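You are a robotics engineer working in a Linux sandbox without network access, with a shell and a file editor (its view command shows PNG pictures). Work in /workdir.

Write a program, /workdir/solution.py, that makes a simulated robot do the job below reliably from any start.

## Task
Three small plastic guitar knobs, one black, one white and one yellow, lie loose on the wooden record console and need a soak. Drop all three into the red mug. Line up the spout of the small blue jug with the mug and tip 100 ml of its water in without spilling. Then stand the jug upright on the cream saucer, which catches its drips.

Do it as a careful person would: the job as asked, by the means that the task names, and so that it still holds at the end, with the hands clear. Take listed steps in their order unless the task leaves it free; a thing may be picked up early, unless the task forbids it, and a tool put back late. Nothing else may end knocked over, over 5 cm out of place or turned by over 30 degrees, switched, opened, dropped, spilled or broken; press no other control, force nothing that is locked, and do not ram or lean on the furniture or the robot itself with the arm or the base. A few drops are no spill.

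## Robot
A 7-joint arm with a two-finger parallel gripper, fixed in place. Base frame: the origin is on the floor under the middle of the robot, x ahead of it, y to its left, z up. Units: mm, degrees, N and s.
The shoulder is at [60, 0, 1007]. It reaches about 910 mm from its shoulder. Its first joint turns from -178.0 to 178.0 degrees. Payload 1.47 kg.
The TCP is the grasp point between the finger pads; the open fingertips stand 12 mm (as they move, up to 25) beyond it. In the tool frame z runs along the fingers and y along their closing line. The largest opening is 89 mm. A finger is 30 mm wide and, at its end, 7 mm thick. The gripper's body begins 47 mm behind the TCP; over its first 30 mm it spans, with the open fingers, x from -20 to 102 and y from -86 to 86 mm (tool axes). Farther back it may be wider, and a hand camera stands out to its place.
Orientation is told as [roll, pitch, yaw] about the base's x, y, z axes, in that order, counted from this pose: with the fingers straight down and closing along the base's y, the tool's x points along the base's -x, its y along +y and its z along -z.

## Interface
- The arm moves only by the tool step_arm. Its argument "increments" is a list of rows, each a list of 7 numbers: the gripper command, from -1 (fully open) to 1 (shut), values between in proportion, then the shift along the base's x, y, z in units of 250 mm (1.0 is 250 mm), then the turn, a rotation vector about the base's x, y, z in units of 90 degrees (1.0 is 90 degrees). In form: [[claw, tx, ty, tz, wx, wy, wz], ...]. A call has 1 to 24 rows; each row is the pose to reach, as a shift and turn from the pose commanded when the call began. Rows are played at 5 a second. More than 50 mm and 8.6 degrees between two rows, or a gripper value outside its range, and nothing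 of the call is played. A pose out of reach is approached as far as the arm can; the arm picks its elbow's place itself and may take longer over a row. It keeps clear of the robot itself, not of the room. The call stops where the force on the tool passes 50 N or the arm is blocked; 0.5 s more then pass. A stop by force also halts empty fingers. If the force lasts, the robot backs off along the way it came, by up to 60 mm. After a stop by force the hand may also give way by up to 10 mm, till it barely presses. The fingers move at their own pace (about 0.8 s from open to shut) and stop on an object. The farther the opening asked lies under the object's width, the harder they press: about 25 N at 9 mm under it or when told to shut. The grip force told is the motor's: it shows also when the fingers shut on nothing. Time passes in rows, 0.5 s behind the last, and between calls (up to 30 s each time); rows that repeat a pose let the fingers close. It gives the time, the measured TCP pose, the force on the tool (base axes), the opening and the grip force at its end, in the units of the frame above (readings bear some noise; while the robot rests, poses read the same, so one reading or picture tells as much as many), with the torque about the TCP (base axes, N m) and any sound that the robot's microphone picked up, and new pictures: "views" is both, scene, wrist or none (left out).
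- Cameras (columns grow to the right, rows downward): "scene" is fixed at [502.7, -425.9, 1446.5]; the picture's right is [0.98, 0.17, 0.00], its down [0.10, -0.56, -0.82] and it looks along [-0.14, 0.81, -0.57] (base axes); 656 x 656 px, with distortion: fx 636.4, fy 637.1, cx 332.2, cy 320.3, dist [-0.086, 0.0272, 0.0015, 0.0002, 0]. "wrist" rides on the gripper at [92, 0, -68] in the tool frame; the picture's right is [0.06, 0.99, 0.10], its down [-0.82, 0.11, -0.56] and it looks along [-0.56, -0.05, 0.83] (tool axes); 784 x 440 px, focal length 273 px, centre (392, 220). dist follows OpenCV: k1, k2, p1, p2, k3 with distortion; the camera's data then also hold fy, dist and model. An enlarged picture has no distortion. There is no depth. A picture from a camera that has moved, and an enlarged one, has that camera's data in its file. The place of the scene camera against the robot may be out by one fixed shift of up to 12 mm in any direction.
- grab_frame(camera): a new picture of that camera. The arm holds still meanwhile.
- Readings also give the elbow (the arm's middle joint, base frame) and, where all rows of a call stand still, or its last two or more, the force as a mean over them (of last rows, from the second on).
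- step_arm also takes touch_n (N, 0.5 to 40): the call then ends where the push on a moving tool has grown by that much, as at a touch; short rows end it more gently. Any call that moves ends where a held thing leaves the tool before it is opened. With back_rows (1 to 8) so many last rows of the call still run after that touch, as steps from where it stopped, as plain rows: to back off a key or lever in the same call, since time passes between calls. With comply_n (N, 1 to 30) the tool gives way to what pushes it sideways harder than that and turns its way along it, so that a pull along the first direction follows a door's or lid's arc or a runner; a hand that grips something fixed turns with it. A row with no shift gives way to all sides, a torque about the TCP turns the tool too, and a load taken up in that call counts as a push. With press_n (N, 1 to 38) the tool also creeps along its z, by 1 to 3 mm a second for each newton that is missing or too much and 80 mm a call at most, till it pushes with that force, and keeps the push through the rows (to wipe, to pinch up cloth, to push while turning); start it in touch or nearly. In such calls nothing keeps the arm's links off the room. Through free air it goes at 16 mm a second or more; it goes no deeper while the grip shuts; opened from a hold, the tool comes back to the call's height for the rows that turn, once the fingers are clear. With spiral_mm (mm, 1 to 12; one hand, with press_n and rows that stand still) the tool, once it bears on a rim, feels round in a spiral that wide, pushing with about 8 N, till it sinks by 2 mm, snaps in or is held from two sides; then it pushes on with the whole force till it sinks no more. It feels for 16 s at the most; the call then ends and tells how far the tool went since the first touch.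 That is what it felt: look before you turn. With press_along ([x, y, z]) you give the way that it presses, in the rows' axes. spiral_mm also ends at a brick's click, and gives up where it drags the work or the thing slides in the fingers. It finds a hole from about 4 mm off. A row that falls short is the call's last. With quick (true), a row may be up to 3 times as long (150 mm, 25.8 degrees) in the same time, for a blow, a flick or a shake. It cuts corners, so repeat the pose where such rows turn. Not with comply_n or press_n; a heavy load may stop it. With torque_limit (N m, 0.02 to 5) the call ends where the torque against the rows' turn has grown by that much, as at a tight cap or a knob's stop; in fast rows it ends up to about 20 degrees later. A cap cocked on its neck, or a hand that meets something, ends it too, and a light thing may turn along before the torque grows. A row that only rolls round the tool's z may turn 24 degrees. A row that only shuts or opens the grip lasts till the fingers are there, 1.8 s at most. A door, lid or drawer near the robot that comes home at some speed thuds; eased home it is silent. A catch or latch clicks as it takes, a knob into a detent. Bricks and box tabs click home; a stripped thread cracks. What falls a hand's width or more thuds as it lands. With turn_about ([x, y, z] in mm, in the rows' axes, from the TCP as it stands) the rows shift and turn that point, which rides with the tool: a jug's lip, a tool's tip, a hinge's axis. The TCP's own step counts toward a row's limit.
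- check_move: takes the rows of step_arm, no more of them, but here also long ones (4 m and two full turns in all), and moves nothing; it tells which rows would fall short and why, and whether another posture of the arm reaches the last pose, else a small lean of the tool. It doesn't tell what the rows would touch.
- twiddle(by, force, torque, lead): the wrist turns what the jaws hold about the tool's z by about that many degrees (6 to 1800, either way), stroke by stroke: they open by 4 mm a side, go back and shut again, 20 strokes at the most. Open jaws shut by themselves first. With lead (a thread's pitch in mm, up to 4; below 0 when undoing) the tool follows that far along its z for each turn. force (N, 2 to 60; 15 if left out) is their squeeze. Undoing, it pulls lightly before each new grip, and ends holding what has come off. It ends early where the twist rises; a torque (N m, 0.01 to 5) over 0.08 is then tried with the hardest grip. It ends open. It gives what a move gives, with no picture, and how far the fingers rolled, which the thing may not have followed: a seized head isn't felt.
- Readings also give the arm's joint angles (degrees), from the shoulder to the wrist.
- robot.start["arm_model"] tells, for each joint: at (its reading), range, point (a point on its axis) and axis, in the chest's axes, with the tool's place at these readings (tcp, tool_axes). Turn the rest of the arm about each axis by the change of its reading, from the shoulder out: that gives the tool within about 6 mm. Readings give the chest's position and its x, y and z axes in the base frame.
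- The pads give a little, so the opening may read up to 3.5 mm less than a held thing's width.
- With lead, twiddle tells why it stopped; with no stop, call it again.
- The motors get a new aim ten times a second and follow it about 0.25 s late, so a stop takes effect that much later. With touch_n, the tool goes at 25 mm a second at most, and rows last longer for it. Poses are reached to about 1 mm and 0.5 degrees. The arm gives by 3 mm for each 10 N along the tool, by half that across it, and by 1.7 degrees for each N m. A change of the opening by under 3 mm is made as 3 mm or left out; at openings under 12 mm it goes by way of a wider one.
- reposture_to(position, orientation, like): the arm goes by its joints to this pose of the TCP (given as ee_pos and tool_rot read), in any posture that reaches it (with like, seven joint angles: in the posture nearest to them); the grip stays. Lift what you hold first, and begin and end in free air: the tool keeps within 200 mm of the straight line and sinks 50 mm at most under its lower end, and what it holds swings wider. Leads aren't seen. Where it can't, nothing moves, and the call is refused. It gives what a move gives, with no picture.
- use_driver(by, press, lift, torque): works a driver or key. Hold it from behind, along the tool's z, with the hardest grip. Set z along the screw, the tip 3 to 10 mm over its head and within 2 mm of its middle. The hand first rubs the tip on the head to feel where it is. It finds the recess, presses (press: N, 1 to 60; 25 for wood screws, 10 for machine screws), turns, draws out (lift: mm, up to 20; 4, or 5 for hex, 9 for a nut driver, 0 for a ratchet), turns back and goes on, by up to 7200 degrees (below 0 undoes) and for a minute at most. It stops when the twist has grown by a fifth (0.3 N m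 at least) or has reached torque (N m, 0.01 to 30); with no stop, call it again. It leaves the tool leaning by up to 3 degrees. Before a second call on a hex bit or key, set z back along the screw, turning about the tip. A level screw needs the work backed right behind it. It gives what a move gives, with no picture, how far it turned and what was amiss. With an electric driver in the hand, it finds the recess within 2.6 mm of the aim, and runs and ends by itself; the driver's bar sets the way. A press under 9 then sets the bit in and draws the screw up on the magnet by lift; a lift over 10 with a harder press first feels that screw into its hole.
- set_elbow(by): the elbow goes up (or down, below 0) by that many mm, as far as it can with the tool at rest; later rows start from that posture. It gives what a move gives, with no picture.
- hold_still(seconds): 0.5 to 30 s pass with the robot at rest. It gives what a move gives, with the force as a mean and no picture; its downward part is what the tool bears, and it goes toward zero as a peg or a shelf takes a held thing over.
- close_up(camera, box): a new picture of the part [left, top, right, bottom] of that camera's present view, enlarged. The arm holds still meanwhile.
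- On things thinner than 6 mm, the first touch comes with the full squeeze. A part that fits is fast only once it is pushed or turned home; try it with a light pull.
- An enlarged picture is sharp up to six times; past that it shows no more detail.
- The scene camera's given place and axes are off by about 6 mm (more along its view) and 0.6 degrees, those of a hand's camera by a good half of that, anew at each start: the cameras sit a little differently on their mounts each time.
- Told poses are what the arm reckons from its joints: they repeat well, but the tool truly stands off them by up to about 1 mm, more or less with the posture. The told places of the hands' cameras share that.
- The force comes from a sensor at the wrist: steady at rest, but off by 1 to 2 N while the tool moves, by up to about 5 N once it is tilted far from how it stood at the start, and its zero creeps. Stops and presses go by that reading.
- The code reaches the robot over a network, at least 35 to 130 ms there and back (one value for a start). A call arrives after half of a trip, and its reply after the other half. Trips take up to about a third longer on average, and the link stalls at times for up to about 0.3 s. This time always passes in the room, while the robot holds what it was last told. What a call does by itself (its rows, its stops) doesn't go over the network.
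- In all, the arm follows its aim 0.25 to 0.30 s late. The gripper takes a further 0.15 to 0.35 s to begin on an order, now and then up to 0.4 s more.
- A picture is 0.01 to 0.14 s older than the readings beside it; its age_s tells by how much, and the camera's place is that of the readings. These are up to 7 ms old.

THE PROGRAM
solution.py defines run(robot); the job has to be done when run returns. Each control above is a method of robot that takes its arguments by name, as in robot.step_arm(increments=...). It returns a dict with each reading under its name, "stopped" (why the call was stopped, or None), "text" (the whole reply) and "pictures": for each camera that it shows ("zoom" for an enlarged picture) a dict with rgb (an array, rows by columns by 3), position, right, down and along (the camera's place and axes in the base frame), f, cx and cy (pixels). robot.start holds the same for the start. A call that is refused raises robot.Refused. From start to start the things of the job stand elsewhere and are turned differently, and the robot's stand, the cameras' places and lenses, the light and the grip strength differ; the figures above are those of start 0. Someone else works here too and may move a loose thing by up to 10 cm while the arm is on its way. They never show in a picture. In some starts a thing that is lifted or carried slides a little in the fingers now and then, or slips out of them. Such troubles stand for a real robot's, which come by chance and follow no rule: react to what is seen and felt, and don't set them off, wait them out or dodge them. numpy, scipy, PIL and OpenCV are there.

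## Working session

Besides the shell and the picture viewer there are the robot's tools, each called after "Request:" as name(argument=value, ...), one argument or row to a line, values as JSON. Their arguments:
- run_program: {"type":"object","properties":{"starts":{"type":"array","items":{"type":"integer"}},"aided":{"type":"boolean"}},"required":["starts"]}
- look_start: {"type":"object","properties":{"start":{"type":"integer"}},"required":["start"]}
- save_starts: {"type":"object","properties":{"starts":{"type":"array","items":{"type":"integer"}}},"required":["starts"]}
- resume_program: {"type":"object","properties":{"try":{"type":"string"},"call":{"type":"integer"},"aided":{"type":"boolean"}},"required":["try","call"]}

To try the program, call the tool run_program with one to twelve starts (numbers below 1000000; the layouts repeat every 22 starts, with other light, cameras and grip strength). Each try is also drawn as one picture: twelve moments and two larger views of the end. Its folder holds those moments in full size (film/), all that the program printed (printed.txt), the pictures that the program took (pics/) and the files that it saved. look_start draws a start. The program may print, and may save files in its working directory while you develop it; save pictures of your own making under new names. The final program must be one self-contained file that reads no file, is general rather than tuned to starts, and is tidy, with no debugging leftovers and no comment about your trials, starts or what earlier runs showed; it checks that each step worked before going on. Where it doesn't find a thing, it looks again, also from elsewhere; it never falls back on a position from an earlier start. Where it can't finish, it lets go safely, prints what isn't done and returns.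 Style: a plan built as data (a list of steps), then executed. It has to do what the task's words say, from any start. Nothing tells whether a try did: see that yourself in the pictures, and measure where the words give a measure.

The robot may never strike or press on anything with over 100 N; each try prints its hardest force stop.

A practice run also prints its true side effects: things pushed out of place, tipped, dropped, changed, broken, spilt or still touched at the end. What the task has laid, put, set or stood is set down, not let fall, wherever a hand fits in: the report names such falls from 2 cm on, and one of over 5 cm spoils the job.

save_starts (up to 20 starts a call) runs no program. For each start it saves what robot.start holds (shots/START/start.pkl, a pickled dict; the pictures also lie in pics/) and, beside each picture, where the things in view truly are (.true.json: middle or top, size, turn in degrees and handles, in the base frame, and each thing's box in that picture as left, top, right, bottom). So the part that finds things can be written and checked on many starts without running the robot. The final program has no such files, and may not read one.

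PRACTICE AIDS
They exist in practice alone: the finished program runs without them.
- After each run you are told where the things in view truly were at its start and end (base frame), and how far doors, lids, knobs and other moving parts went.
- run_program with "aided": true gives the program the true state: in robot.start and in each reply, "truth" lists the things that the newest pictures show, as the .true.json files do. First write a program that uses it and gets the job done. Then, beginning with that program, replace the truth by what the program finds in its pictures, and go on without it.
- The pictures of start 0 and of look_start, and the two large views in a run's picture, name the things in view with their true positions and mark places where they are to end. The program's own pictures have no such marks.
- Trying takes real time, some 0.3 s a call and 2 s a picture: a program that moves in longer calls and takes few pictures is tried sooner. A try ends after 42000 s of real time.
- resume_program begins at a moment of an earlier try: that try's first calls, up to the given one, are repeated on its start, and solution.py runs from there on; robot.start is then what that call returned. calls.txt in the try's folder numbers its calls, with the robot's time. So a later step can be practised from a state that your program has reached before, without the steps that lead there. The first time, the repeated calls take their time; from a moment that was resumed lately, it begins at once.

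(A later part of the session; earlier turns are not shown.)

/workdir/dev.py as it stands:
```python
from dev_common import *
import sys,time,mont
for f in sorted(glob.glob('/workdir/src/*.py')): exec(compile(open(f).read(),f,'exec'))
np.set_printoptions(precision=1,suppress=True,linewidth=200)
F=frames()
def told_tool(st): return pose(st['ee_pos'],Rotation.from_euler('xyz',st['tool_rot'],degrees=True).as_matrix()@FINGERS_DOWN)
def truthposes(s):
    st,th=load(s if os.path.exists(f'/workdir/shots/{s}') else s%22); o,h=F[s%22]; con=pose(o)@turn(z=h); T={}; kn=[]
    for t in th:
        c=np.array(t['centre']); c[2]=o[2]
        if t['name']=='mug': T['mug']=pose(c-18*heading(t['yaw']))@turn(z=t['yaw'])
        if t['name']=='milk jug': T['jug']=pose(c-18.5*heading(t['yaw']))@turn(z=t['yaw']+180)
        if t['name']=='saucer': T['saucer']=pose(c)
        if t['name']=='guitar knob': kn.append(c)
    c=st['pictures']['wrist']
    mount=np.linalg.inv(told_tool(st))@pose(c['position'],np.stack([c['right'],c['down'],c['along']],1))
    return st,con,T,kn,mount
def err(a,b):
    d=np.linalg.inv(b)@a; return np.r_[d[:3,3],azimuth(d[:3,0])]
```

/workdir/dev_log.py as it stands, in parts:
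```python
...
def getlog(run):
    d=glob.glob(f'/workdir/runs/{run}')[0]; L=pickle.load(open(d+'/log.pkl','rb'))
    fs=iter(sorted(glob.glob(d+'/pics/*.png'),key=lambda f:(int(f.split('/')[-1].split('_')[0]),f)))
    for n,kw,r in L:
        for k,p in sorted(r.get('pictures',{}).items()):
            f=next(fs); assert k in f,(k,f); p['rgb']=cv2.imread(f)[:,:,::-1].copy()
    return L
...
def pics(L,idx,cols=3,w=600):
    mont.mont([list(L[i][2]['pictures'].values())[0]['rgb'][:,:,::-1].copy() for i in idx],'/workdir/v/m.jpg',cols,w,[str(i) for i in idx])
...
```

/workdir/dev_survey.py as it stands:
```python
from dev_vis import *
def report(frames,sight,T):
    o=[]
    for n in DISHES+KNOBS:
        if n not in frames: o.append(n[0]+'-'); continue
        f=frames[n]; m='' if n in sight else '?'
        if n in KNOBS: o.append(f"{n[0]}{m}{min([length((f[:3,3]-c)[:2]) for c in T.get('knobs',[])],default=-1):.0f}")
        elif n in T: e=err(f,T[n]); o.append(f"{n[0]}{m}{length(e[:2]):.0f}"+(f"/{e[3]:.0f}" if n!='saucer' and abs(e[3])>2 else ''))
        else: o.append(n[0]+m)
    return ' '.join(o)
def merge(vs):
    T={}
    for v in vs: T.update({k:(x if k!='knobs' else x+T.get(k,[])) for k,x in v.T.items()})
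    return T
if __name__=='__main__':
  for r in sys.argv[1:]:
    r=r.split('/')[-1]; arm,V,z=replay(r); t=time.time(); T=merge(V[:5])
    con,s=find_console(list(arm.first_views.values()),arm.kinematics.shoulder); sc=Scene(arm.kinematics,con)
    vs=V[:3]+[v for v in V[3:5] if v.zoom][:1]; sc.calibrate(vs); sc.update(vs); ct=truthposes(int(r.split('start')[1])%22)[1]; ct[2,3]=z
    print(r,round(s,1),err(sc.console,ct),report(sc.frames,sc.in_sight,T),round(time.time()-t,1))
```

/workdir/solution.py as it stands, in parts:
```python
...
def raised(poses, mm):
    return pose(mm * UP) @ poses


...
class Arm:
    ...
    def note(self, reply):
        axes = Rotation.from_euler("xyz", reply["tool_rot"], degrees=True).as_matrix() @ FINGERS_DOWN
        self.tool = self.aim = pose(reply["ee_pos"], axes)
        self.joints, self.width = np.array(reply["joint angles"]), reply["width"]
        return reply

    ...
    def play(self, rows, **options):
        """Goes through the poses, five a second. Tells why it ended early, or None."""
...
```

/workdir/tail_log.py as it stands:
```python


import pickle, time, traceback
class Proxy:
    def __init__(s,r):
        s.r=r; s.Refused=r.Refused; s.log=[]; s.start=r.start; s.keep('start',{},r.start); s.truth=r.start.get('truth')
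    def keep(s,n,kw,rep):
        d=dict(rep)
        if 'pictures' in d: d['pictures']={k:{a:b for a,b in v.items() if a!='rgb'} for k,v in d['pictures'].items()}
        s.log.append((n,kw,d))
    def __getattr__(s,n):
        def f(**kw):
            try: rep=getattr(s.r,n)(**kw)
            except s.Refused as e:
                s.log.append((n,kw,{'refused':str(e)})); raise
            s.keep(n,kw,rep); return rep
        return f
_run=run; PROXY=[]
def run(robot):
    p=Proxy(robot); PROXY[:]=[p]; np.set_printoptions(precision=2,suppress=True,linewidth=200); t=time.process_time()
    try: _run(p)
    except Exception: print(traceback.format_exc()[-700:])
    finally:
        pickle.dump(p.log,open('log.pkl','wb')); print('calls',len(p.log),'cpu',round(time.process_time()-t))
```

Request:
run_program(
  starts=[101,102,104,108,113],
  aided=true,
)

```text
start 101: the program ran to its end; ended at 238 s after 183 calls; force stops 0; side effects: milk jug tipped; spilled 135 ml or g; milk jug was dropped, not set down; something was spilt; picture: runs/023_start101/film.png
truly, at the start (base frame, mm): guitar knob middle [425.0, 390.0, 763.0], turned 164.0 degrees; mug middle [632.0, 381.0, 804.0], turned 97.0 degrees; guitar knob middle [372.0, 405.0, 763.0], turned -139.0 degrees; guitar knob middle [341.0, 338.0, 763.0], turned -140.0 degrees; milk jug middle [373.0, 211.0, 806.0], turned 138.0 degrees; saucer middle [625.0, 208.0, 766.0], turned -40.0 degrees; mixer phono fader middle [392.0, 6.0, 819.0], slid to 0.0 (shut 0.0, open 70.0); disc case middle [759.0, 12.0, 1339.0], turned -88.0 degrees; mixer tape fader middle [394.0, -46.0, 819.0], slid to 0.0 (shut 0.0, open 70.0); disc case middle [758.0, -11.0, 1339.0], turned -88.0 degrees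; disc case middle [761.0, 1.0, 1339.0], turned -88.0 degrees; mixer phono mute button middle [502.0, 15.0, 814.0], slid to -0.0 (shut 0.0, open 3.0); disc case middle [760.0, -23.0, 1339.0], turned -88.0 degrees; mixer phono pan knob middle [544.0, 11.0, 821.0], turned to 135.0 degrees (shut 0.0, open 270.0); mixer tape mute button middle [504.0, -37.0, 814.0], slid to -0.0 (shut 0.0, open 3.0); mixer synth fader middle [396.0, -98.0, 819.0], slid to 0.0 (shut 0.0, open 70.0)
truly, at the end (base frame, mm): mug middle [632.0, 381.0, 804.0], turned 97.0 degrees; milk jug middle [211.0, 390.0, 26.0], turned 111.0 degrees; saucer middle [625.0, 208.0, 766.0], turned -40.0 degrees; mixer phono fader middle [392.0, 6.0, 819.0], slid to 0.0 (shut 0.0, open 70.0); mixer phono mute button middle [502.0, 15.0, 814.0], slid to -0.0 (shut 0.0, open 3.0); record washer felt lips middle [532.0, 491.0, 919.0], slid to -0.0 (shut 0.0, open 4.0); mixer tape fader middle [394.0, -46.0, 819.0], slid to 0.0 (shut 0.0, open 70.0); mixer phono pan knob middle [544.0, 11.0, 821.0], turned to 135.0 degrees (shut 0.0, open 270.0); mixer tape mute button middle [504.0, -37.0, 814.0], slid to -0.0 (shut 0.0, open 3.0); record washer suction arm middle [589.0, 493.0, 925.0], turned to 0.0 degrees (shut 0.0, open 50.0); mixer synth fader middle [396.0, -98.0, 819.0], slid to 0.0 (shut 0.0, open 70.0); mixer tape pan knob middle [546.0, -41.0, 821.0], turned to 135.0 degrees (shut 0.0, open 270.0); mixer synth mute button middle [506.0, -89.0, 814.0], slid to -0.0 (shut 0.0, open 3.0); mixer tape tone knob middle [590.0, -39.0, 821.0], turned to 135.0 degrees (shut 0.0, open 270.0); record sleeve middle [484.0, 248.0, 571.0], turned -88.0 degrees; record sleeve middle [488.0, 261.0, 571.0], turned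 -88.0 degrees
truly, parts that move: mixer phono fader slides from 0 (shut) to 70 (open) mm: 0 at the start, 0 to 0 on the way, 0 at the end; mixer tape fader slides from 0 (shut) to 70 (open) mm: 0 at the start, 0 to 0 on the way, 0 at the end; mixer phono mute button slides from 0 (shut) to 3 (open) mm: -0 at the start, -0 to -0 on the way, -0 at the end; mixer phono pan knob turns from 0 (shut) to 270 (open) degrees: 135 at the start, 135 to 135 on the way, 135 at the end; mixer tape mute button slides from 0 (shut) to 3 (open) mm: -0 at the start, -0 to -0 on the way, -0 at the end; mixer synth fader slides from 0 (shut) to 70 (open) mm: 0 at the start, 0 to 0 on the way, 0 at the end; record washer felt lips slides from 0 (shut) to 4 (open) mm: -0 at the start, -0 to -0 on the way, -0 at the end; record washer suction arm turns from 0 (shut) to 50 (open) degrees: 0 at the start, 0 to 0 on the way, 0 at the end
Trying to drop the white knob into the mug: the white knob isn't between the fingers.
Trying to pour the water into the mug: the arm stopped: stopped in row 10: the held thing left the tool; the commanded pose is now the measured one.
Trying to pour the water into the mug: the jug is nowhere to be seen.
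Trying to pour the water into the mug: the jug is nowhere to be seen.
Trying to pour the water into the mug: the jug is nowhere to be seen.
Trying to pour the water into the mug: the jug is nowhere to be seen.
Not done: pour the water into the mug; stand the jug on the saucer; check how much was poured; draw the hand clear.
calls 184 cpu 36

start 102: the program ran to its end; ended at 228 s after 143 calls; force stops 0; side effects: none; picture: runs/023_start102/film.png
truly, at the start (base frame, mm): guitar knob middle [335.0, 354.0, 773.0], turned 97.0 degrees; mug middle [424.0, 591.0, 814.0], turned -34.0 degrees; guitar knob middle [326.0, 559.0, 773.0], turned 108.0 degrees; guitar knob middle [230.0, 380.0, 773.0], turned 20.0 degrees; milk jug middle [403.0, 267.0, 816.0], turned -23.0 degrees; saucer middle [596.0, 488.0, 776.0], turned -133.0 degrees; mixer phono fader middle [501.0, 147.0, 829.0], slid to 0.0 (shut 0.0, open 70.0); mixer tape fader middle [540.0, 113.0, 829.0], slid to 0.0 (shut 0.0, open 70.0); mixer synth fader middle [579.0, 79.0, 829.0], slid to 0.0 (shut 0.0, open 70.0); mixer drums fader middle [619.0, 44.0, 829.0], slid to 0.0 (shut 0.0, open 70.0)
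truly, at the end (base frame, mm): mug middle [424.0, 591.0, 814.0], turned -34.0 degrees; milk jug middle [604.0, 472.0, 822.0], turned -61.0 degrees; saucer middle [596.0, 488.0, 776.0], turned -133.0 degrees; record washer felt lips middle [241.0, 580.0, 929.0], slid to -0.0 (shut 0.0, open 4.0); record washer suction arm middle [279.0, 624.0, 936.0], turned to 0.0 degrees (shut 0.0, open 50.0); mixer phono mute button middle [569.0, 233.0, 825.0], slid to -0.0 (shut 0.0, open 3.0); mixer phono fader middle [501.0, 147.0, 829.0], slid to 0.0 (shut 0.0, open 70.0); mixer phono pan knob middle [600.0, 262.0, 831.0], turned to 135.0 degrees (shut 0.0, open 270.0); mixer phono tone knob middle [629.0, 295.0, 831.0], turned to 135.0 degrees (shut 0.0, open 270.0); mixer tape mute button middle [608.0, 199.0, 825.0], slid to -0.0 (shut 0.0, open 3.0); mixer phono gain knob middle [658.0, 328.0, 831.0], turned to 135.0 degrees (shut 0.0, open 270.0); mixer tape fader middle [540.0, 113.0, 829.0], slid to 0.0 (shut 0.0, open 70.0); mixer tape pan knob middle [640.0, 227.0, 831.0], turned to 135.0 degrees (shut 0.0, open 270.0); mixer tape tone knob middle [668.0, 261.0, 831.0], turned to 135.0 degrees (shut 0.0, open 270.0); mixer tape gain knob middle [697.0, 294.0, 831.0], turned to 135.0 degrees (shut 0.0, open 270.0); mixer synth mute button middle [648.0, 165.0, 825.0], slid to -0.0 (shut 0.0, open 3.0)
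truly, parts that move: mixer phono fader slides from 0 (shut) to 70 (open) mm: 0 at the start, 0 to 0 on the way, 0 at the end; mixer tape fader slides from 0 (shut) to 70 (open) mm: 0 at the start, 0 to 0 on the way, 0 at the end; mixer synth fader slides from 0 (shut) to 70 (open) mm: 0 at the start, 0 to 0 on the way, 0 at the end; mixer drums fader slides from 0 (shut) to 70 (open) mm: 0 at the start, 0 to 0 on the way, 0 at the end; record washer felt lips slides from 0 (shut) to 4 (open) mm: -0 at the start, -0 to -0 on the way, -0 at the end; record washer suction arm turns from 0 (shut) to 50 (open) degrees: 0 at the start, 0 to 0 on the way, 0 at the end; mixer phono mute button slides from 0 (shut) to 3 (open) mm: -0 at the start, -0 to -0 on the way, -0 at the end; mixer phono pan knob turns from 0 (shut) to 270 (open) degrees: 135 at the start, 135 to 135 on the way, 135 at the end
Trying to drop the white knob into the mug: the white knob isn't between the fingers.
Trying to drop the yellow knob into the mug: the yellow knob isn't between the fingers.
The jug held 135 ml; 103 ml went into the mug.
calls 144 cpu 20

start 104: the program ran to its end; ended at 173 s after 114 calls; force stops 0; side effects: none; picture: runs/023_start104/film.png
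truly, at the start (base frame, mm): guitar knob middle [548.0, 283.0, 765.0], turned 127.0 degrees; mug middle [638.0, 342.0, 806.0], turned 172.0 degrees; guitar knob middle [518.0, 400.0, 765.0], turned 110.0 degrees; guitar knob middle [355.0, 243.0, 765.0], turned -69.0 degrees; milk jug middle [530.0, 107.0, 808.0], turned -168.0 degrees; saucer middle [715.0, 177.0, 768.0], turned 165.0 degrees; record washer felt lips middle [534.0, 473.0, 921.0], slid to -0.0 (shut 0.0, open 4.0); record washer suction arm middle [591.0, 474.0, 927.0], turned to 0.0 degrees (shut 0.0, open 50.0); mixer phono fader middle [384.0, -9.0, 821.0], slid to 0.0 (shut 0.0, open 70.0); mixer phono mute button middle [494.0, -2.0, 816.0], slid to -0.0 (shut 0.0, open 3.0); mixer tape fader middle [385.0, -61.0, 821.0], slid to 0.0 (shut 0.0, open 70.0)
truly, at the end (base frame, mm): mug middle [638.0, 342.0, 806.0], turned 172.0 degrees; milk jug middle [726.0, 163.0, 814.0], turned -50.0 degrees; saucer middle [715.0, 177.0, 768.0], turned 165.0 degrees; record washer felt lips middle [534.0, 473.0, 921.0], slid to -0.0 (shut 0.0, open 4.0); record washer suction arm middle [591.0, 474.0, 927.0], turned to 0.0 degrees (shut 0.0, open 50.0); mixer phono fader middle [384.0, -9.0, 821.0], slid to 0.0 (shut 0.0, open 70.0); mixer phono mute button middle [494.0, -2.0, 816.0], slid to -0.0 (shut 0.0, open 3.0); mixer phono pan knob middle [536.0, -7.0, 823.0], turned to 135.0 degrees (shut 0.0, open 270.0); mixer phono tone knob middle [580.0, -6.0, 823.0], turned to 135.0 degrees (shut 0.0, open 270.0); mixer tape mute button middle [495.0, -54.0, 816.0], slid to -0.0 (shut 0.0, open 3.0); mixer tape fader middle [385.0, -61.0, 821.0], slid to 0.0 (shut 0.0, open 70.0); mixer phono gain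 knob middle [624.0, -5.0, 823.0], turned to 135.0 degrees (shut 0.0, open 270.0); mixer tape pan knob middle [537.0, -59.0, 823.0], turned to 135.0 degrees (shut 0.0, open 270.0); mixer tape tone knob middle [581.0, -58.0, 823.0], turned to 135.0 degrees (shut 0.0, open 270.0); mixer tape gain knob middle [625.0, -57.0, 823.0], turned to 135.0 degrees (shut 0.0, open 270.0); mixer synth mute button middle [496.0, -106.0, 816.0], slid to -0.0 (shut 0.0, open 3.0)
truly, parts that move: record washer felt lips slides from 0 (shut) to 4 (open) mm: -0 at the start, -0 to -0 on the way, -0 at the end; record washer suction arm turns from 0 (shut) to 50 (open) degrees: 0 at the start, 0 to 0 on the way, 0 at the end; mixer phono fader slides from 0 (shut) to 70 (open) mm: 0 at the start, 0 to 0 on the way, 0 at the end; mixer phono mute button slides from 0 (shut) to 3 (open) mm: -0 at the start, -0 to -0 on the way, -0 at the end; mixer tape fader slides from 0 (shut) to 70 (open) mm: 0 at the start, 0 to 0 on the way, 0 at the end; mixer phono pan knob turns from 0 (shut) to 270 (open) degrees: 135 at the start, 135 to 135 on the way, 135 at the end; mixer phono tone knob turns from 0 (shut) to 270 (open) degrees: 135 at the start, 135 to 135 on the way, 135 at the end; mixer tape mute button slides from 0 (shut) to 3 (open) mm: -0 at the start, -0 to -0 on the way, -0 at the end
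The jug held 137 ml; 104 ml went into the mug.
calls 115 cpu 15

start 108: the program ran to its end; ended at 210 s after 141 calls; force stops 0; side effects: none; picture: runs/023_start108/film.png
truly, at the start (base frame, mm): guitar knob middle [358.0, 132.0, 768.0], turned -18.0 degrees; mug middle [595.0, 413.0, 809.0], turned -159.0 degrees; guitar knob middle [391.0, 235.0, 768.0], turned -115.0 degrees; guitar knob middle [361.0, 354.0, 768.0], turned -93.0 degrees; milk jug middle [558.0, 166.0, 811.0], turned -23.0 degrees; saucer middle [801.0, 250.0, 771.0], turned -122.0 degrees; mixer phono fader middle [543.0, -23.0, 824.0], slid to 0.0 (shut 0.0, open 70.0); mixer tape fader middle [576.0, -63.0, 824.0], slid to 0.0 (shut 0.0, open 70.0); mixer phono mute button middle [625.0, 51.0, 819.0], slid to -0.0 (shut 0.0, open 3.0)
truly, at the end (base frame, mm): mug middle [595.0, 413.0, 809.0], turned -159.0 degrees; milk jug middle [779.0, 231.0, 817.0], turned -113.0 degrees; saucer middle [801.0, 250.0, 771.0], turned -122.0 degrees; record washer felt lips middle [361.0, 448.0, 924.0], slid to -0.0 (shut 0.0, open 4.0); record washer suction arm middle [405.0, 484.0, 930.0], turned to 0.0 degrees (shut 0.0, open 50.0); mixer phono fader middle [543.0, -23.0, 824.0], slid to 0.0 (shut 0.0, open 70.0); mixer phono mute button middle [625.0, 51.0, 819.0], slid to -0.0 (shut 0.0, open 3.0); mixer phono pan knob middle [661.0, 73.0, 826.0], turned to 135.0 degrees (shut 0.0, open 270.0); mixer phono tone knob middle [695.0, 101.0, 826.0], turned to 135.0 degrees (shut 0.0, open 270.0); mixer tape mute button middle [658.0, 10.0, 819.0], slid to -0.0 (shut 0.0, open 3.0); mixer tape fader middle [576.0, -63.0, 824.0], slid to 0.0 (shut 0.0, open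 70.0); mixer phono gain knob middle [729.0, 129.0, 826.0], turned to 135.0 degrees (shut 0.0, open 270.0); mixer tape pan knob middle [694.0, 33.0, 826.0], turned to 135.0 degrees (shut 0.0, open 270.0); mixer tape tone knob middle [728.0, 61.0, 826.0], turned to 135.0 degrees (shut 0.0, open 270.0); mixer tape gain knob middle [762.0, 89.0, 826.0], turned to 135.0 degrees (shut 0.0, open 270.0); mixer synth mute button middle [691.0, -30.0, 819.0], slid to -0.0 (shut 0.0, open 3.0)
truly, parts that move: mixer phono fader slides from 0 (shut) to 70 (open) mm: 0 at the start, 0 to 0 on the way, 0 at the end; mixer tape fader slides from 0 (shut) to 70 (open) mm: 0 at the start, 0 to 0 on the way, 0 at the end; mixer phono mute button slides from 0 (shut) to 3 (open) mm: -0 at the start, -0 to -0 on the way, -0 at the end; record washer felt lips slides from 0 (shut) to 4 (open) mm: -0 at the start, -0 to -0 on the way, -0 at the end; mixer phono pan knob turns from 0 (shut) to 270 (open) degrees: 135 at the start, 135 to 135 on the way, 135 at the end; record washer suction arm turns from 0 (shut) to 50 (open) degrees: 0 at the start, 0 to 0 on the way, 0 at the end; mixer phono tone knob turns from 0 (shut) to 270 (open) degrees: 135 at the start, 135 to 135 on the way, 135 at the end; mixer tape mute button slides from 0 (shut) to 3 (open) mm: -0 at the start, -0 to -0 on the way, -0 at the end
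Trying to drop the white knob into the mug: the white knob isn't between the fingers.
Trying to drop the yellow knob into the mug: the arm stopped: the held thing left the tool; the commanded pose is now the measured one.
The jug held 134 ml; 104 ml went into the mug.
calls 142 cpu 24

start 113: the program ran to its end; ended at 179 s after 121 calls; force stops 0; side effects: none; picture: runs/023_start113/film.png
truly, at the start (base frame, mm): guitar knob middle [434.0, 312.0, 759.0], turned -163.0 degrees; mug middle [569.0, 519.0, 800.0], turned -130.0 degrees; guitar knob middle [506.0, 314.0, 759.0], turned -162.0 degrees; guitar knob middle [327.0, 392.0, 759.0], turned 120.0 degrees; milk jug middle [319.0, 281.0, 802.0], turned -65.0 degrees; saucer middle [668.0, 356.0, 762.0], turned -134.0 degrees; mixer phono fader middle [512.0, 63.0, 815.0], slid to 0.0 (shut 0.0, open 70.0); mixer tape fader middle [544.0, 22.0, 815.0], slid to 0.0 (shut 0.0, open 70.0); mixer synth fader middle [576.0, -18.0, 815.0], slid to 0.0 (shut 0.0, open 70.0); mixer drums fader middle [609.0, -59.0, 815.0], slid to 0.0 (shut 0.0, open 70.0); mixer mic fader middle [641.0, -100.0, 815.0], slid to 0.0 (shut 0.0, open 70.0); mixer phono mute button middle [595.0, 135.0, 811.0], slid to -0.0 (shut 0.0, open 3.0); mixer tape mute button middle [628.0, 94.0, 811.0], slid to -0.0 (shut 0.0, open 3.0); mixer synth mute button middle [660.0, 54.0, 811.0], slid to -0.0 (shut 0.0, open 3.0); mixer phono pan knob middle [632.0, 157.0, 817.0], turned to 135.0 degrees (shut 0.0, open 270.0); mixer drums mute button middle [692.0, 13.0, 811.0], slid to -0.0 (shut 0.0, open 3.0)
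truly, at the end (base frame, mm): mug middle [569.0, 519.0, 800.0], turned -130.0 degrees; milk jug middle [684.0, 347.0, 809.0], turned -30.0 degrees; saucer middle [668.0, 356.0, 762.0], turned -134.0 degrees; record washer felt lips middle [340.0, 538.0, 915.0], slid to -0.0 (shut 0.0, open 4.0); record washer suction arm middle [384.0, 574.0, 922.0], turned to 0.0 degrees (shut 0.0, open 50.0); mixer phono mute button middle [595.0, 135.0, 811.0], slid to -0.0 (shut 0.0, open 3.0); mixer phono fader middle [512.0, 63.0, 815.0], slid to 0.0 (shut 0.0, open 70.0); mixer phono pan knob middle [632.0, 157.0, 817.0], turned to 135.0 degrees (shut 0.0, open 270.0); mixer phono tone knob middle [666.0, 185.0, 817.0], turned to 135.0 degrees (shut 0.0, open 270.0); mixer tape mute button middle [628.0, 94.0, 811.0], slid to -0.0 (shut 0.0, open 3.0); mixer phono gain knob middle [701.0, 212.0, 817.0], turned to 135.0 degrees (shut 0.0, open 270.0); mixer tape pan knob middle [664.0, 116.0, 817.0], turned to 135.0 degrees (shut 0.0, open 270.0); mixer tape tone knob middle [698.0, 144.0, 817.0], turned to 135.0 degrees (shut 0.0, open 270.0); mixer tape gain knob middle [733.0, 171.0, 817.0], turned to 135.0 degrees (shut 0.0, open 270.0); mixer synth mute button middle [660.0, 54.0, 811.0], slid to -0.0 (shut 0.0, open 3.0); mixer synth pan knob middle [696.0, 76.0, 817.0], turned to 135.0 degrees (shut 0.0, open 270.0)
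truly, parts that move: mixer phono fader slides from 0 (shut) to 70 (open) mm: 0 at the start, 0 to 0 on the way, 0 at the end; mixer tape fader slides from 0 (shut) to 70 (open) mm: 0 at the start, 0 to 0 on the way, 0 at the end; mixer synth fader slides from 0 (shut) to 70 (open) mm: 0 at the start, 0 to 0 on the way, 0 at the end; mixer drums fader slides from 0 (shut) to 70 (open) mm: 0 at the start, 0 to 0 on the way, 0 at the end; mixer mic fader slides from 0 (shut) to 70 (open) mm: 0 at the start, 0 to 0 on the way, 0 at the end; mixer phono mute button slides from 0 (shut) to 3 (open) mm: -0 at the start, -0 to -0 on the way, -0 at the end; mixer tape mute button slides from 0 (shut) to 3 (open) mm: -0 at the start, -0 to -0 on the way, -0 at the end; mixer synth mute button slides from 0 (shut) to 3 (open) mm: -0 at the start, -0 to -0 on the way, -0 at the end
The jug held 135 ml; 102 ml went into the mug.
calls 122 cpu 15
```

```bash
cd /workdir && python dev_run.py '023*'
```

```text
runs/023_start101
7:m2/-95,b-,w-,y- 7:m0/-91 11:m?0/-91 19:m0/-96,y4 23:m0/-98 29:m?0/-98 37:m?0/-98 41:m0/-102 49:m0/-105,y4 53:m0/-105 59:m0/-105,s?0 67:m0/-104 71:m0/-104 76:water133.1 78:water133.7 82:m0/-104 86:H0.5/0 e4 s0.64 
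87 step_a 12 134.8 [361.6, 193.8, 944.7] [2.1, -3.9, -74.3] 0.0 [0.6, -0.2, 0.1] stopped in row 10: the held thing left the tool; the command 91:m0/-106,j- 95:m0/-105,j- 98:m0/-102,j- 101:m0/-102,j- 104:m1/-101,j- 107:m0/-103,j- 110:m0/-99,j- 114:m0/-97,j- 118:m1/-96,j- 121:m0/-95,j- 124:m0/-93,j- 127:m1/-94,j- 130:m0/-97,j- 133:m0/-98,j- 137:m0/-94,j- 141:m0/-93,j- 144:m0/-93,j- 147:m0/-92,j- 150:m1/-92,j- 153:m1/-95,j- 156:m0/-98,j- 160:m0/-100,j- 164:m0/-99,j- 167:m0/-99,j- 170:m0/-103,j- 173:m1/-102,j- 176:m1/-105,j- 179:m0/-101,j- 183:m0/-99,j-
runs/023_start102
8:m5/36,s5,b-,w-,y- 8:m1/41 12:m1/44 20:m1/45 31:j?0 
37 step_a 11 60.2 [329.3, 553.6, 824.7] [-7.3, 22.9, -106.8] 0.0 [0.2, -0.2, -0.1] stopped in row 3: the held thing left the tool; the commande 44:j?0 52:s?1 62:j?1 70:j?1 92:water134.9 94:water134.3 102:H0.4/0 e2 s0.66 104:H0.7/0 e1 s0.64 107:H38.1/38 e2 s0.69 107:carry[  1. 108.] 114:H48.4/48 e2 s0.66 118:H65.7/65 e1 s0.68 121:H77.4/77 e1 s0.67 126:H0.4/0 e1 s0.56 126:carry[ 1.8 36. ] 139:water31.6 141:water32.2
runs/023_start104
7:m0/-171,b-,w-,y- 7:m0/-169 11:m1/-170 19:m0/-173,y4 23:m0/-173 29:m0/-173 37:m0/-172,y4 41:m0/-167 47:m0/-166 55:m0/-165 59:m0/-162 64:water137.4 66:water136.2 70:m0/-161 74:H0.3/0 e1 s0.69 76:H0.5/0 e1 s0.69 79:H37.0/38 e2 s0.53 79:carry[ 1. 76.] 81:m1/-164 85:m1/-163 86:H48.0/48 e1 s0.61 89:m1/-161 90:H65.9/66 e1 s0.57 93:H76.5/77 e1 s0.57 97:H0.4/0 e1 s0.48 97:carry[ 1.6 39. ] 99:m1/-158 107:m1/-157 110:water33.3 112:water32.8
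runs/023_start108
7:b-,w-,y- 7:y4 11:y4 19:y5 29:y4 49:y5 59:y4 
65 repost 0 99.1 [590.7, 411.8, 924.7] [0.1, 8.2, -168.5] 0.0 [0.5, 0.2, 0.8] the held thing left the tool; the commanded pose is now the  69:y- 72:y- 75:y- 78:y- 81:y- 84:y- 87:y- 90:water134.3 92:water134.3 96:m?1 100:H0.4/0 e2 s0.67 102:H1.1/1 e1 s0.68 104:H36.5/36 e3 s0.50 104:carry[ 0.9 92. ] 111:H47.2/48 e2 s0.61 116:H66.4/67 e1 s0.57 119:H77.8/78 e1 s0.57 124:H9.7/9 e1 s0.68 124:carry[ 2.8 14. ] 137:water31.1 139:water29.4
runs/023_start113
9:m3/129,j2/-5,b-,w-,y- 9:m1/132 13:m1/132 21:m1/129 25:m1/131 31:m1/128 39:m1/128 43:m1/129 70:water135.5 72:water134.3 80:H1.5/1 e4 s0.70 82:H1.9/1 e3 s0.69 85:H37.8/37 e2 s0.50 85:carry[ 1. 96.] 92:H48.1/48 e2 s0.50 96:H62.9/62 e2 s0.54 100:H77.0/77 e2 s0.57 104:H1.3/2 e3 s0.53 104:carry[ 1.6 45. ] 117:water32.2 119:water33.9
```

```bash
cd /workdir && python dev_run.py '023_start101' 83 90; python - <<'E'
from dev_log import *
L=getlog('023_start101')
for i in (85,87,88): print(L[i][2]['text'].replace('\n',' | ')[:520])
M=getlog('023_start104'); N=getlog('023_start113')
pics([L[81],L[82],L[86],L[90],L[91],L[2],M[2],M[7],N[9]],range(9),3,520)
E
```

```text
runs/023_start101

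83 step_a 5 127.9 [359.5, 195.3, 894.7] [2.1, -4.0, -74.3] 31.6 [0.3, -0.2, -0.4] 
84 step_a 10 130.5 [361.7, 193.2, 855.5] [2.0, -4.0, -74.3] 31.6 [0.0, -0.1, -0.2] 
85 step_a 2 132.2 [361.7, 193.2, 855.6] [2.1, -4.1, -74.3] 8.4 [0.1, -0.1, 0.2] 86:H0.5/0 e4 s0.64 
87 step_a 12 134.8 [361.6, 193.8, 944.7] [2.1, -3.9, -74.3] 0.0 [0.6, -0.2, 0.1] stopped in row 10: the held thing left the tool; the command 
88 hold_s 0 136.4 [361.5, 193.8, 944.5] [2.0, -4.1, -74.3] 0.0 [0.0, -0.2, 0.0] 
89 step_a 1 137.2 [361.5, 193.8, 944.5] [2.0, -4.0, -74.3] 0.0 [0.3, -0.2, -0.1]
time_s: 132.2 | ee_pos: [361.7, 193.2, 855.6] | tool_rot: [2.1, -4.1, -74.3] | contact_force: [0.1, -0.1, 0.2] | mean force: [0.09, -0.15, 0.09] | ft_torque: [0.02, -0.05, -0.01] | width: 8.4 | gripper_force: 27.9 | joint angles: [69.1, -13.8, -34.8, 149.1, -18.3, 43.1, -57.3] | elbow: [78.0, -37.0, 1302.1] | joints allow a turn about the tool's z of: [240.0, -150.0] | chest position: [0.2, 0.1, 1007.0] | chest axes: [[1.0, 0.0, 0.0], [0.0, 1.0, 0.0], [0.0, 0.0, 1.0]]
time_s: 134.8 | ee_pos: [361.6, 193.8, 944.7] | tool_rot: [2.1, -3.9, -74.3] | contact_force: [0.6, -0.2, 0.1] | ft_torque: [0.04, 0.09, 0.0] | width: 0.0 | gripper_force: 22.5 | joint angles: [69.4, -24.3, -31.5, 140.9, -19.3, 61.3, -56.0] | elbow: [58.1, -83.9, 1292.9] | joints allow a turn about the tool's z of: [250.0, -150.0] | chest position: [0.2, 0.1, 1007.0] | chest axes: [[1.0, 0.0, 0.0], [0.0, 1.0, 0.0], [0.0, 0.0, 1.0]] | stopped in row 10: the held thing left the tool; the commanded pose is now the mea
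time_s: 136.4 | ee_pos: [361.5, 193.8, 944.5] | tool_rot: [2.0, -4.1, -74.3] | contact_force: [0.0, -0.2, 0.0] | mean force: [0.28, -0.27, -0.07] | ft_torque: [0.03, 0.02, 0.0] | width: 0.0 | gripper_force: 22.1 | joint angles: [69.5, -24.1, -31.5, 140.8, -19.2, 61.4, -56.0] | elbow: [58.0, -83.2, 1292.9] | chest position: [0.2, 0.1, 1007.0] | chest axes: [[1.0, 0.0, 0.0], [0.0, 1.0, 0.0], [0.0, 0.0, 1.0]] | heard: thud
```

View /workdir/v/m.jpg

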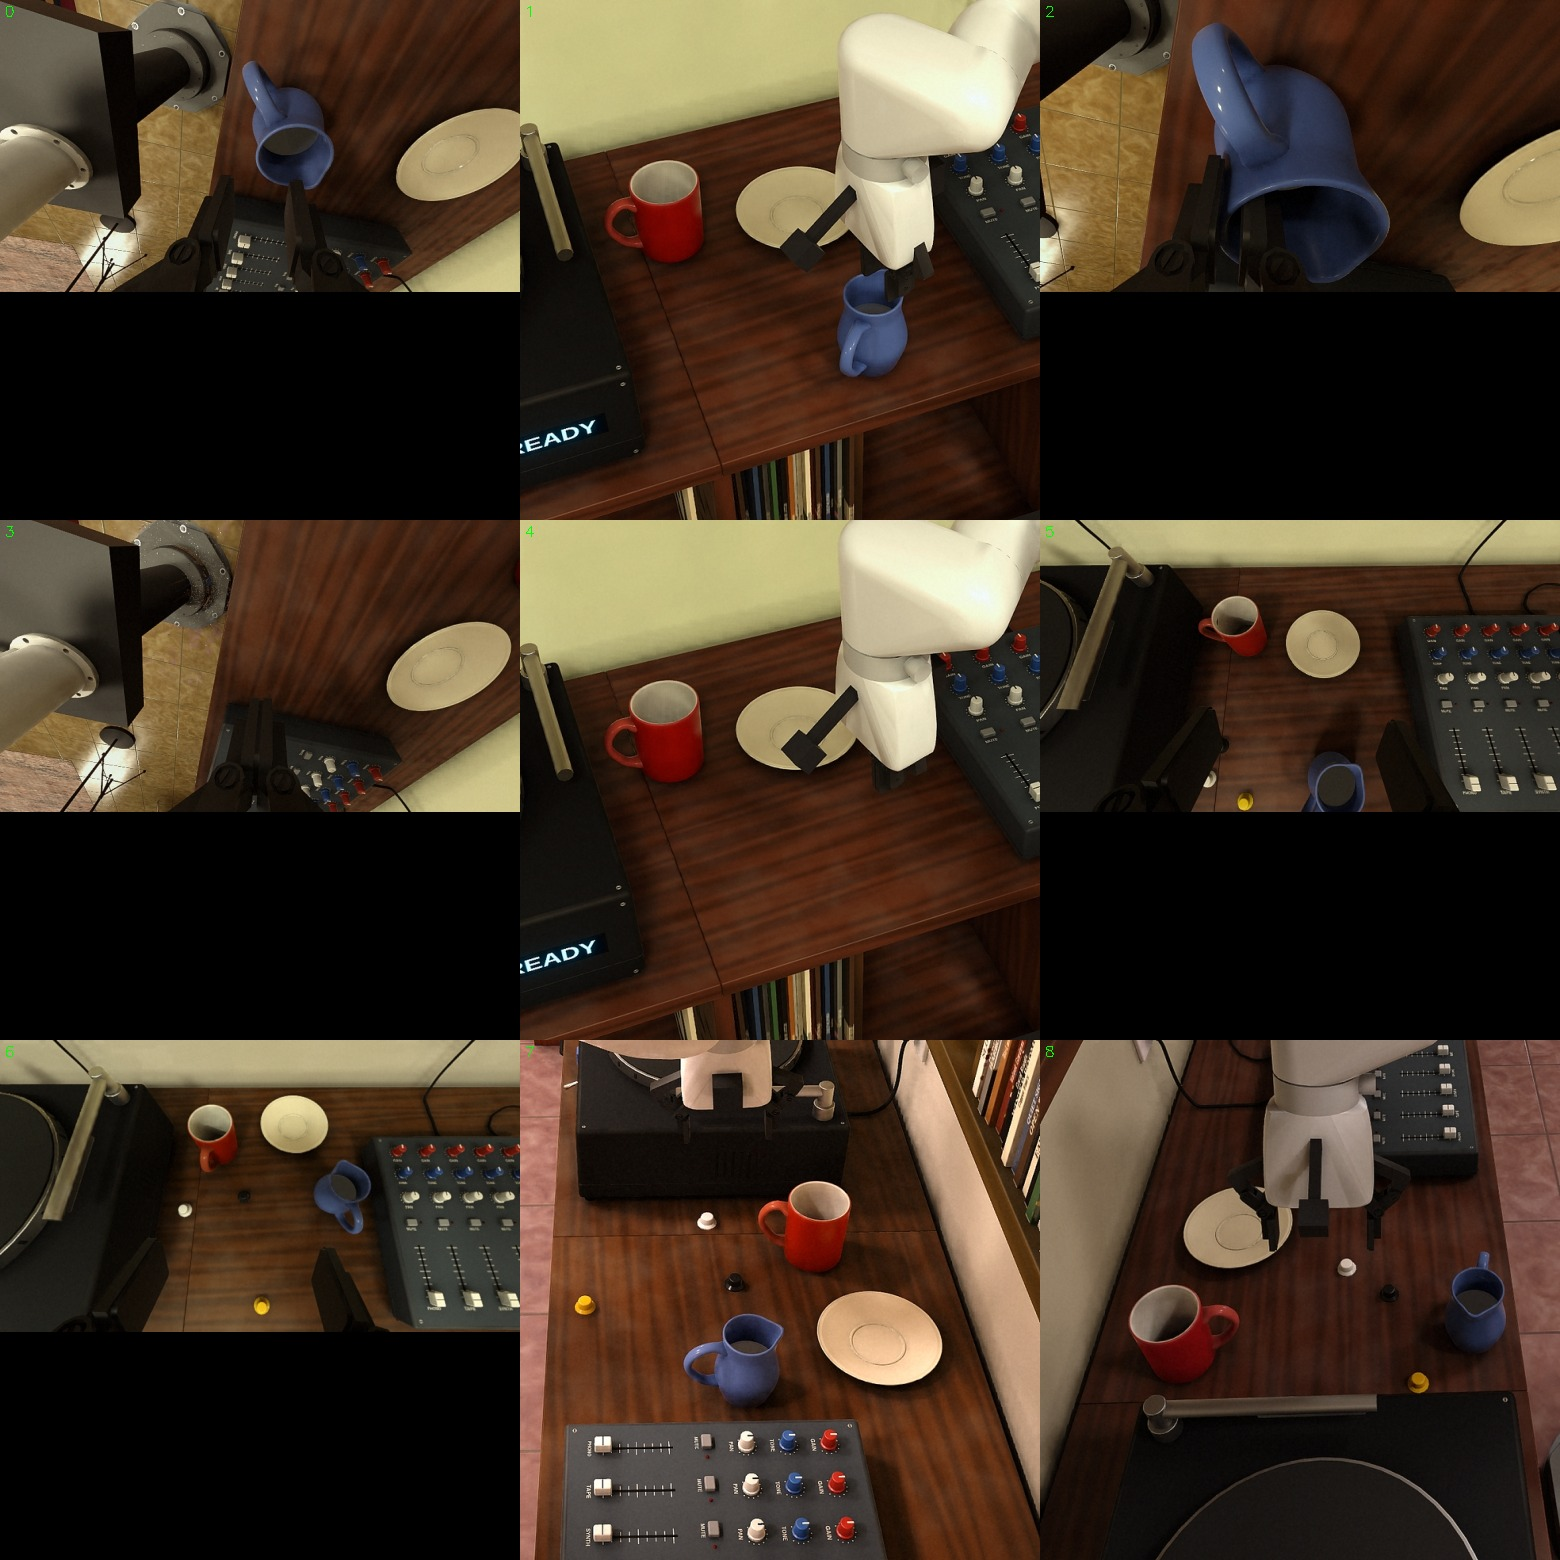

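```bash
cd /workdir && sed -n 84,89p runs/023_start101/calls.txt | cut -c1-120; cat > exp3.py <<'E'


def run(robot):
    class A(Arm):
        def __init__(s): s.robot=robot; s.note(robot.start); s.opening=0
    arm=A()
    for i in range(11):
        st=arm.play(np.array([raised(arm.aim,10)]),views='wrist'); r=robot.log[-1][2]
        print(r['time_s'],r['ee_pos'][2],r['width'],r['gripper_force'],r['contact_force'],[(t['centre'],t['yaw'],t['tilt']) for t in r['truth'] if t['name']=='milk jug'],st and st[:50])
        if st: break
E
cat src/*.py exp3.py tail_log.py > solution.py
```

```text
84 130.5 s step_arm
85 132.2 s step_arm
86 132.3 s close_up
87 134.8 s step_arm
88 136.4 s hold_still
89 137.2 s step_arm
```

Request:
resume_program(
  try="023_start101",
  call=85,
  aided=true,
)

```text
start 101: the program ran to its end; ended at 139 s after 7 calls; force stops 0; side effects: milk jug tipped; spilled 135 ml or g; milk jug was dropped, not set down; something was spilt; picture: runs/024_start101/film.png
truly, at the start (base frame, mm): guitar knob middle [425.0, 390.0, 763.0], turned 164.0 degrees; mug middle [632.0, 381.0, 804.0], turned 97.0 degrees; guitar knob middle [372.0, 405.0, 763.0], turned -139.0 degrees; guitar knob middle [341.0, 338.0, 763.0], turned -140.0 degrees; milk jug middle [373.0, 211.0, 806.0], turned 138.0 degrees; saucer middle [625.0, 208.0, 766.0], turned -40.0 degrees; mixer phono fader middle [392.0, 6.0, 819.0], slid to 0.0 (shut 0.0, open 70.0); disc case middle [759.0, 12.0, 1339.0], turned -88.0 degrees; mixer tape fader middle [394.0, -46.0, 819.0], slid to 0.0 (shut 0.0, open 70.0); disc case middle [758.0, -11.0, 1339.0], turned -88.0 degrees; disc case middle [761.0, 1.0, 1339.0], turned -88.0 degrees; mixer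 phono mute button middle [502.0, 15.0, 814.0], slid to -0.0 (shut 0.0, open 3.0); disc case middle [760.0, -23.0, 1339.0], turned -88.0 degrees; mixer phono pan knob middle [544.0, 11.0, 821.0], turned to 135.0 degrees (shut 0.0, open 270.0); mixer tape mute button middle [504.0, -37.0, 814.0], slid to -0.0 (shut 0.0, open 3.0); mixer synth fader middle [396.0, -98.0, 819.0], slid to 0.0 (shut 0.0, open 70.0)
truly, at the end (base frame, mm): mug middle [632.0, 381.0, 804.0], turned 97.0 degrees; milk jug middle [168.0, 91.0, 437.0], turned 69.0 degrees; saucer middle [625.0, 208.0, 766.0], turned -40.0 degrees; mixer phono fader middle [392.0, 6.0, 819.0], slid to 0.0 (shut 0.0, open 70.0); mixer phono mute button middle [502.0, 15.0, 814.0], slid to -0.0 (shut 0.0, open 3.0); mixer tape fader middle [394.0, -46.0, 819.0], slid to 0.0 (shut 0.0, open 70.0); mixer phono pan knob middle [544.0, 11.0, 821.0], turned to 135.0 degrees (shut 0.0, open 270.0); mixer tape mute button middle [504.0, -37.0, 814.0], slid to -0.0 (shut 0.0, open 3.0); mixer phono tone knob middle [588.0, 13.0, 821.0], turned to 135.0 degrees (shut 0.0, open 270.0); mixer synth fader middle [396.0, -98.0, 819.0], slid to 0.0 (shut 0.0, open 70.0); mixer tape pan knob middle [546.0, -41.0, 821.0], turned to 135.0 degrees (shut 0.0, open 270.0); mixer synth mute button middle [506.0, -89.0, 814.0], slid to -0.0 (shut 0.0, open 3.0); mixer phono gain knob middle [632.0, 15.0, 821.0], turned to 135.0 degrees (shut 0.0, open 270.0); mixer tape tone knob middle [590.0, -39.0, 821.0], turned to 135.0 degrees (shut 0.0, open 270.0); mixer synth pan knob middle [548.0, -93.0, 821.0], turned to 135.0 degrees (shut 0.0, open 270.0); mixer drums fader middle [398.0, -150.0, 819.0], slid to 0.0 (shut 0.0, open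 70.0)
truly, parts that move: mixer phono fader slides from 0 (shut) to 70 (open) mm: 0 at the start, 0 to 0 on the way, 0 at the end; mixer tape fader slides from 0 (shut) to 70 (open) mm: 0 at the start, 0 to 0 on the way, 0 at the end; mixer phono mute button slides from 0 (shut) to 3 (open) mm: -0 at the start, -0 to -0 on the way, -0 at the end; mixer phono pan knob turns from 0 (shut) to 270 (open) degrees: 135 at the start, 135 to 135 on the way, 135 at the end; mixer tape mute button slides from 0 (shut) to 3 (open) mm: -0 at the start, -0 to -0 on the way, -0 at the end; mixer synth fader slides from 0 (shut) to 70 (open) mm: 0 at the start, 0 to 0 on the way, 0 at the end; record washer felt lips slides from 0 (shut) to 4 (open) mm: -0 at the start, -0 to -0 on the way, -0 at the end; record washer suction arm turns from 0 (shut) to 50 (open) degrees: 0 at the start, 0 to 0 on the way, 0 at the end
133.2 866.3 8.4 28.0 [-0.1, -0.1, -4.0] [([373.0, 211.0, 817.0], 136.0, 1)] None
134.0 875.9 8.4 27.9 [0.2, -0.3, -3.9] [([373.0, 211.0, 826.0], 136.0, 1)] None
134.9 886.5 8.4 27.5 [0.4, -0.2, -4.0] [([373.0, 211.0, 837.0], 136.0, 1)] None
135.7 896.1 8.4 28.3 [0.1, -0.3, -4.2] [([373.0, 212.0, 846.0], 136.0, 1)] None
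136.6 906.0 8.4 27.9 [0.1, -0.2, -3.7] [([373.0, 211.0, 856.0], 136.0, 1)] None
137.4 915.8 8.4 27.8 [0.2, 0.2, -4.1] [([373.0, 212.0, 866.0], 136.0, 1)] None
138.5 926.6 0.0 22.9 [0.1, -0.2, -0.2] [([196.0, 105.0, 573.0], 79.0, 145)] stopped in row 1: the held thing left the tool; th
calls 8 cpu 0
```

```bash
cd /workdir && python - <<'E'
from dev_log import *
L=getlog('023_start102')
def kn(r): return [(t['centre'],t['yaw'],t['tilt']) for t in r.get('truth',[]) if t['name']=='guitar knob']
for i in (30,36,37,40,41): print(i,L[i][2].get('ee_pos'),kn(L[i][2]) if L[i][2].get('pictures') else '')
M=getlog('023_start108')
for i in range(58,142):
    if M[i][2].get('pictures') and kn(M[i][2]) and i in (58,68,71,80,83,86): print(i,kn(M[i][2]))
    if 62<i<67: print(i,M[i][0],M[i][2]['time_s'],M[i][2]['ee_pos'],M[i][2]['width'],M[i][1].get('position'),M[i][2].get('heard'))
pics([M[68],M[69],L[40]],range(3),3,520)
E
```

```text
30 None [([422.0, 604.0, 780.0], 152.0, 0), ([326.0, 559.0, 773.0], 108.0, 0), ([230.0, 380.0, 773.0], 20.0, 0)]
36 [329.2, 554.0, 805.5] 
37 [329.3, 553.6, 824.7] 
40 None [([422.0, 604.0, 780.0], 152.0, 0), ([326.0, 561.0, 773.0], 110.0, 0), ([230.0, 380.0, 773.0], 20.0, 0)]
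41 [350.1, 360.1, 1029.2] 
58 [([606.0, 420.0, 775.0], 24.0, 0), ([627.0, 430.0, 775.0], -109.0, 180), ([361.0, 354.0, 768.0], -93.0, 0)]
63 step_arm 94.8 [364.1, 347.9, 795.2] 17.1 None None
64 step_arm 97.2 [364.6, 348.4, 921.3] 17.1 None None
65 reposture_to 99.1 [590.7, 411.8, 924.7] 0.0 [608.528126360708, 417.68126660778154, 925.5723224735364] None
66 hold_still 100.7 [590.3, 411.3, 924.1] 0.0 None None
68 [([599.0, 418.0, 775.0], 20.0, 0), ([615.0, 443.0, 778.0], -134.0, 141), ([628.0, 403.0, 778.0], 8.0, 112)]
71 [([599.0, 418.0, 775.0], 20.0, 0), ([615.0, 443.0, 778.0], -134.0, 141), ([628.0, 403.0, 778.0], 8.0, 112)]
80 [([599.0, 418.0, 775.0], 20.0, 0), ([615.0, 443.0, 778.0], -134.0, 141), ([628.0, 403.0, 778.0], 8.0, 112)]
83 [([599.0, 418.0, 775.0], 20.0, 0), ([615.0, 443.0, 778.0], -134.0, 141), ([628.0, 403.0, 778.0], 8.0, 112)]
86 [([599.0, 418.0, 775.0], 20.0, 0), ([615.0, 443.0, 778.0], -134.0, 141), ([628.0, 403.0, 778.0], 8.0, 112)]
```

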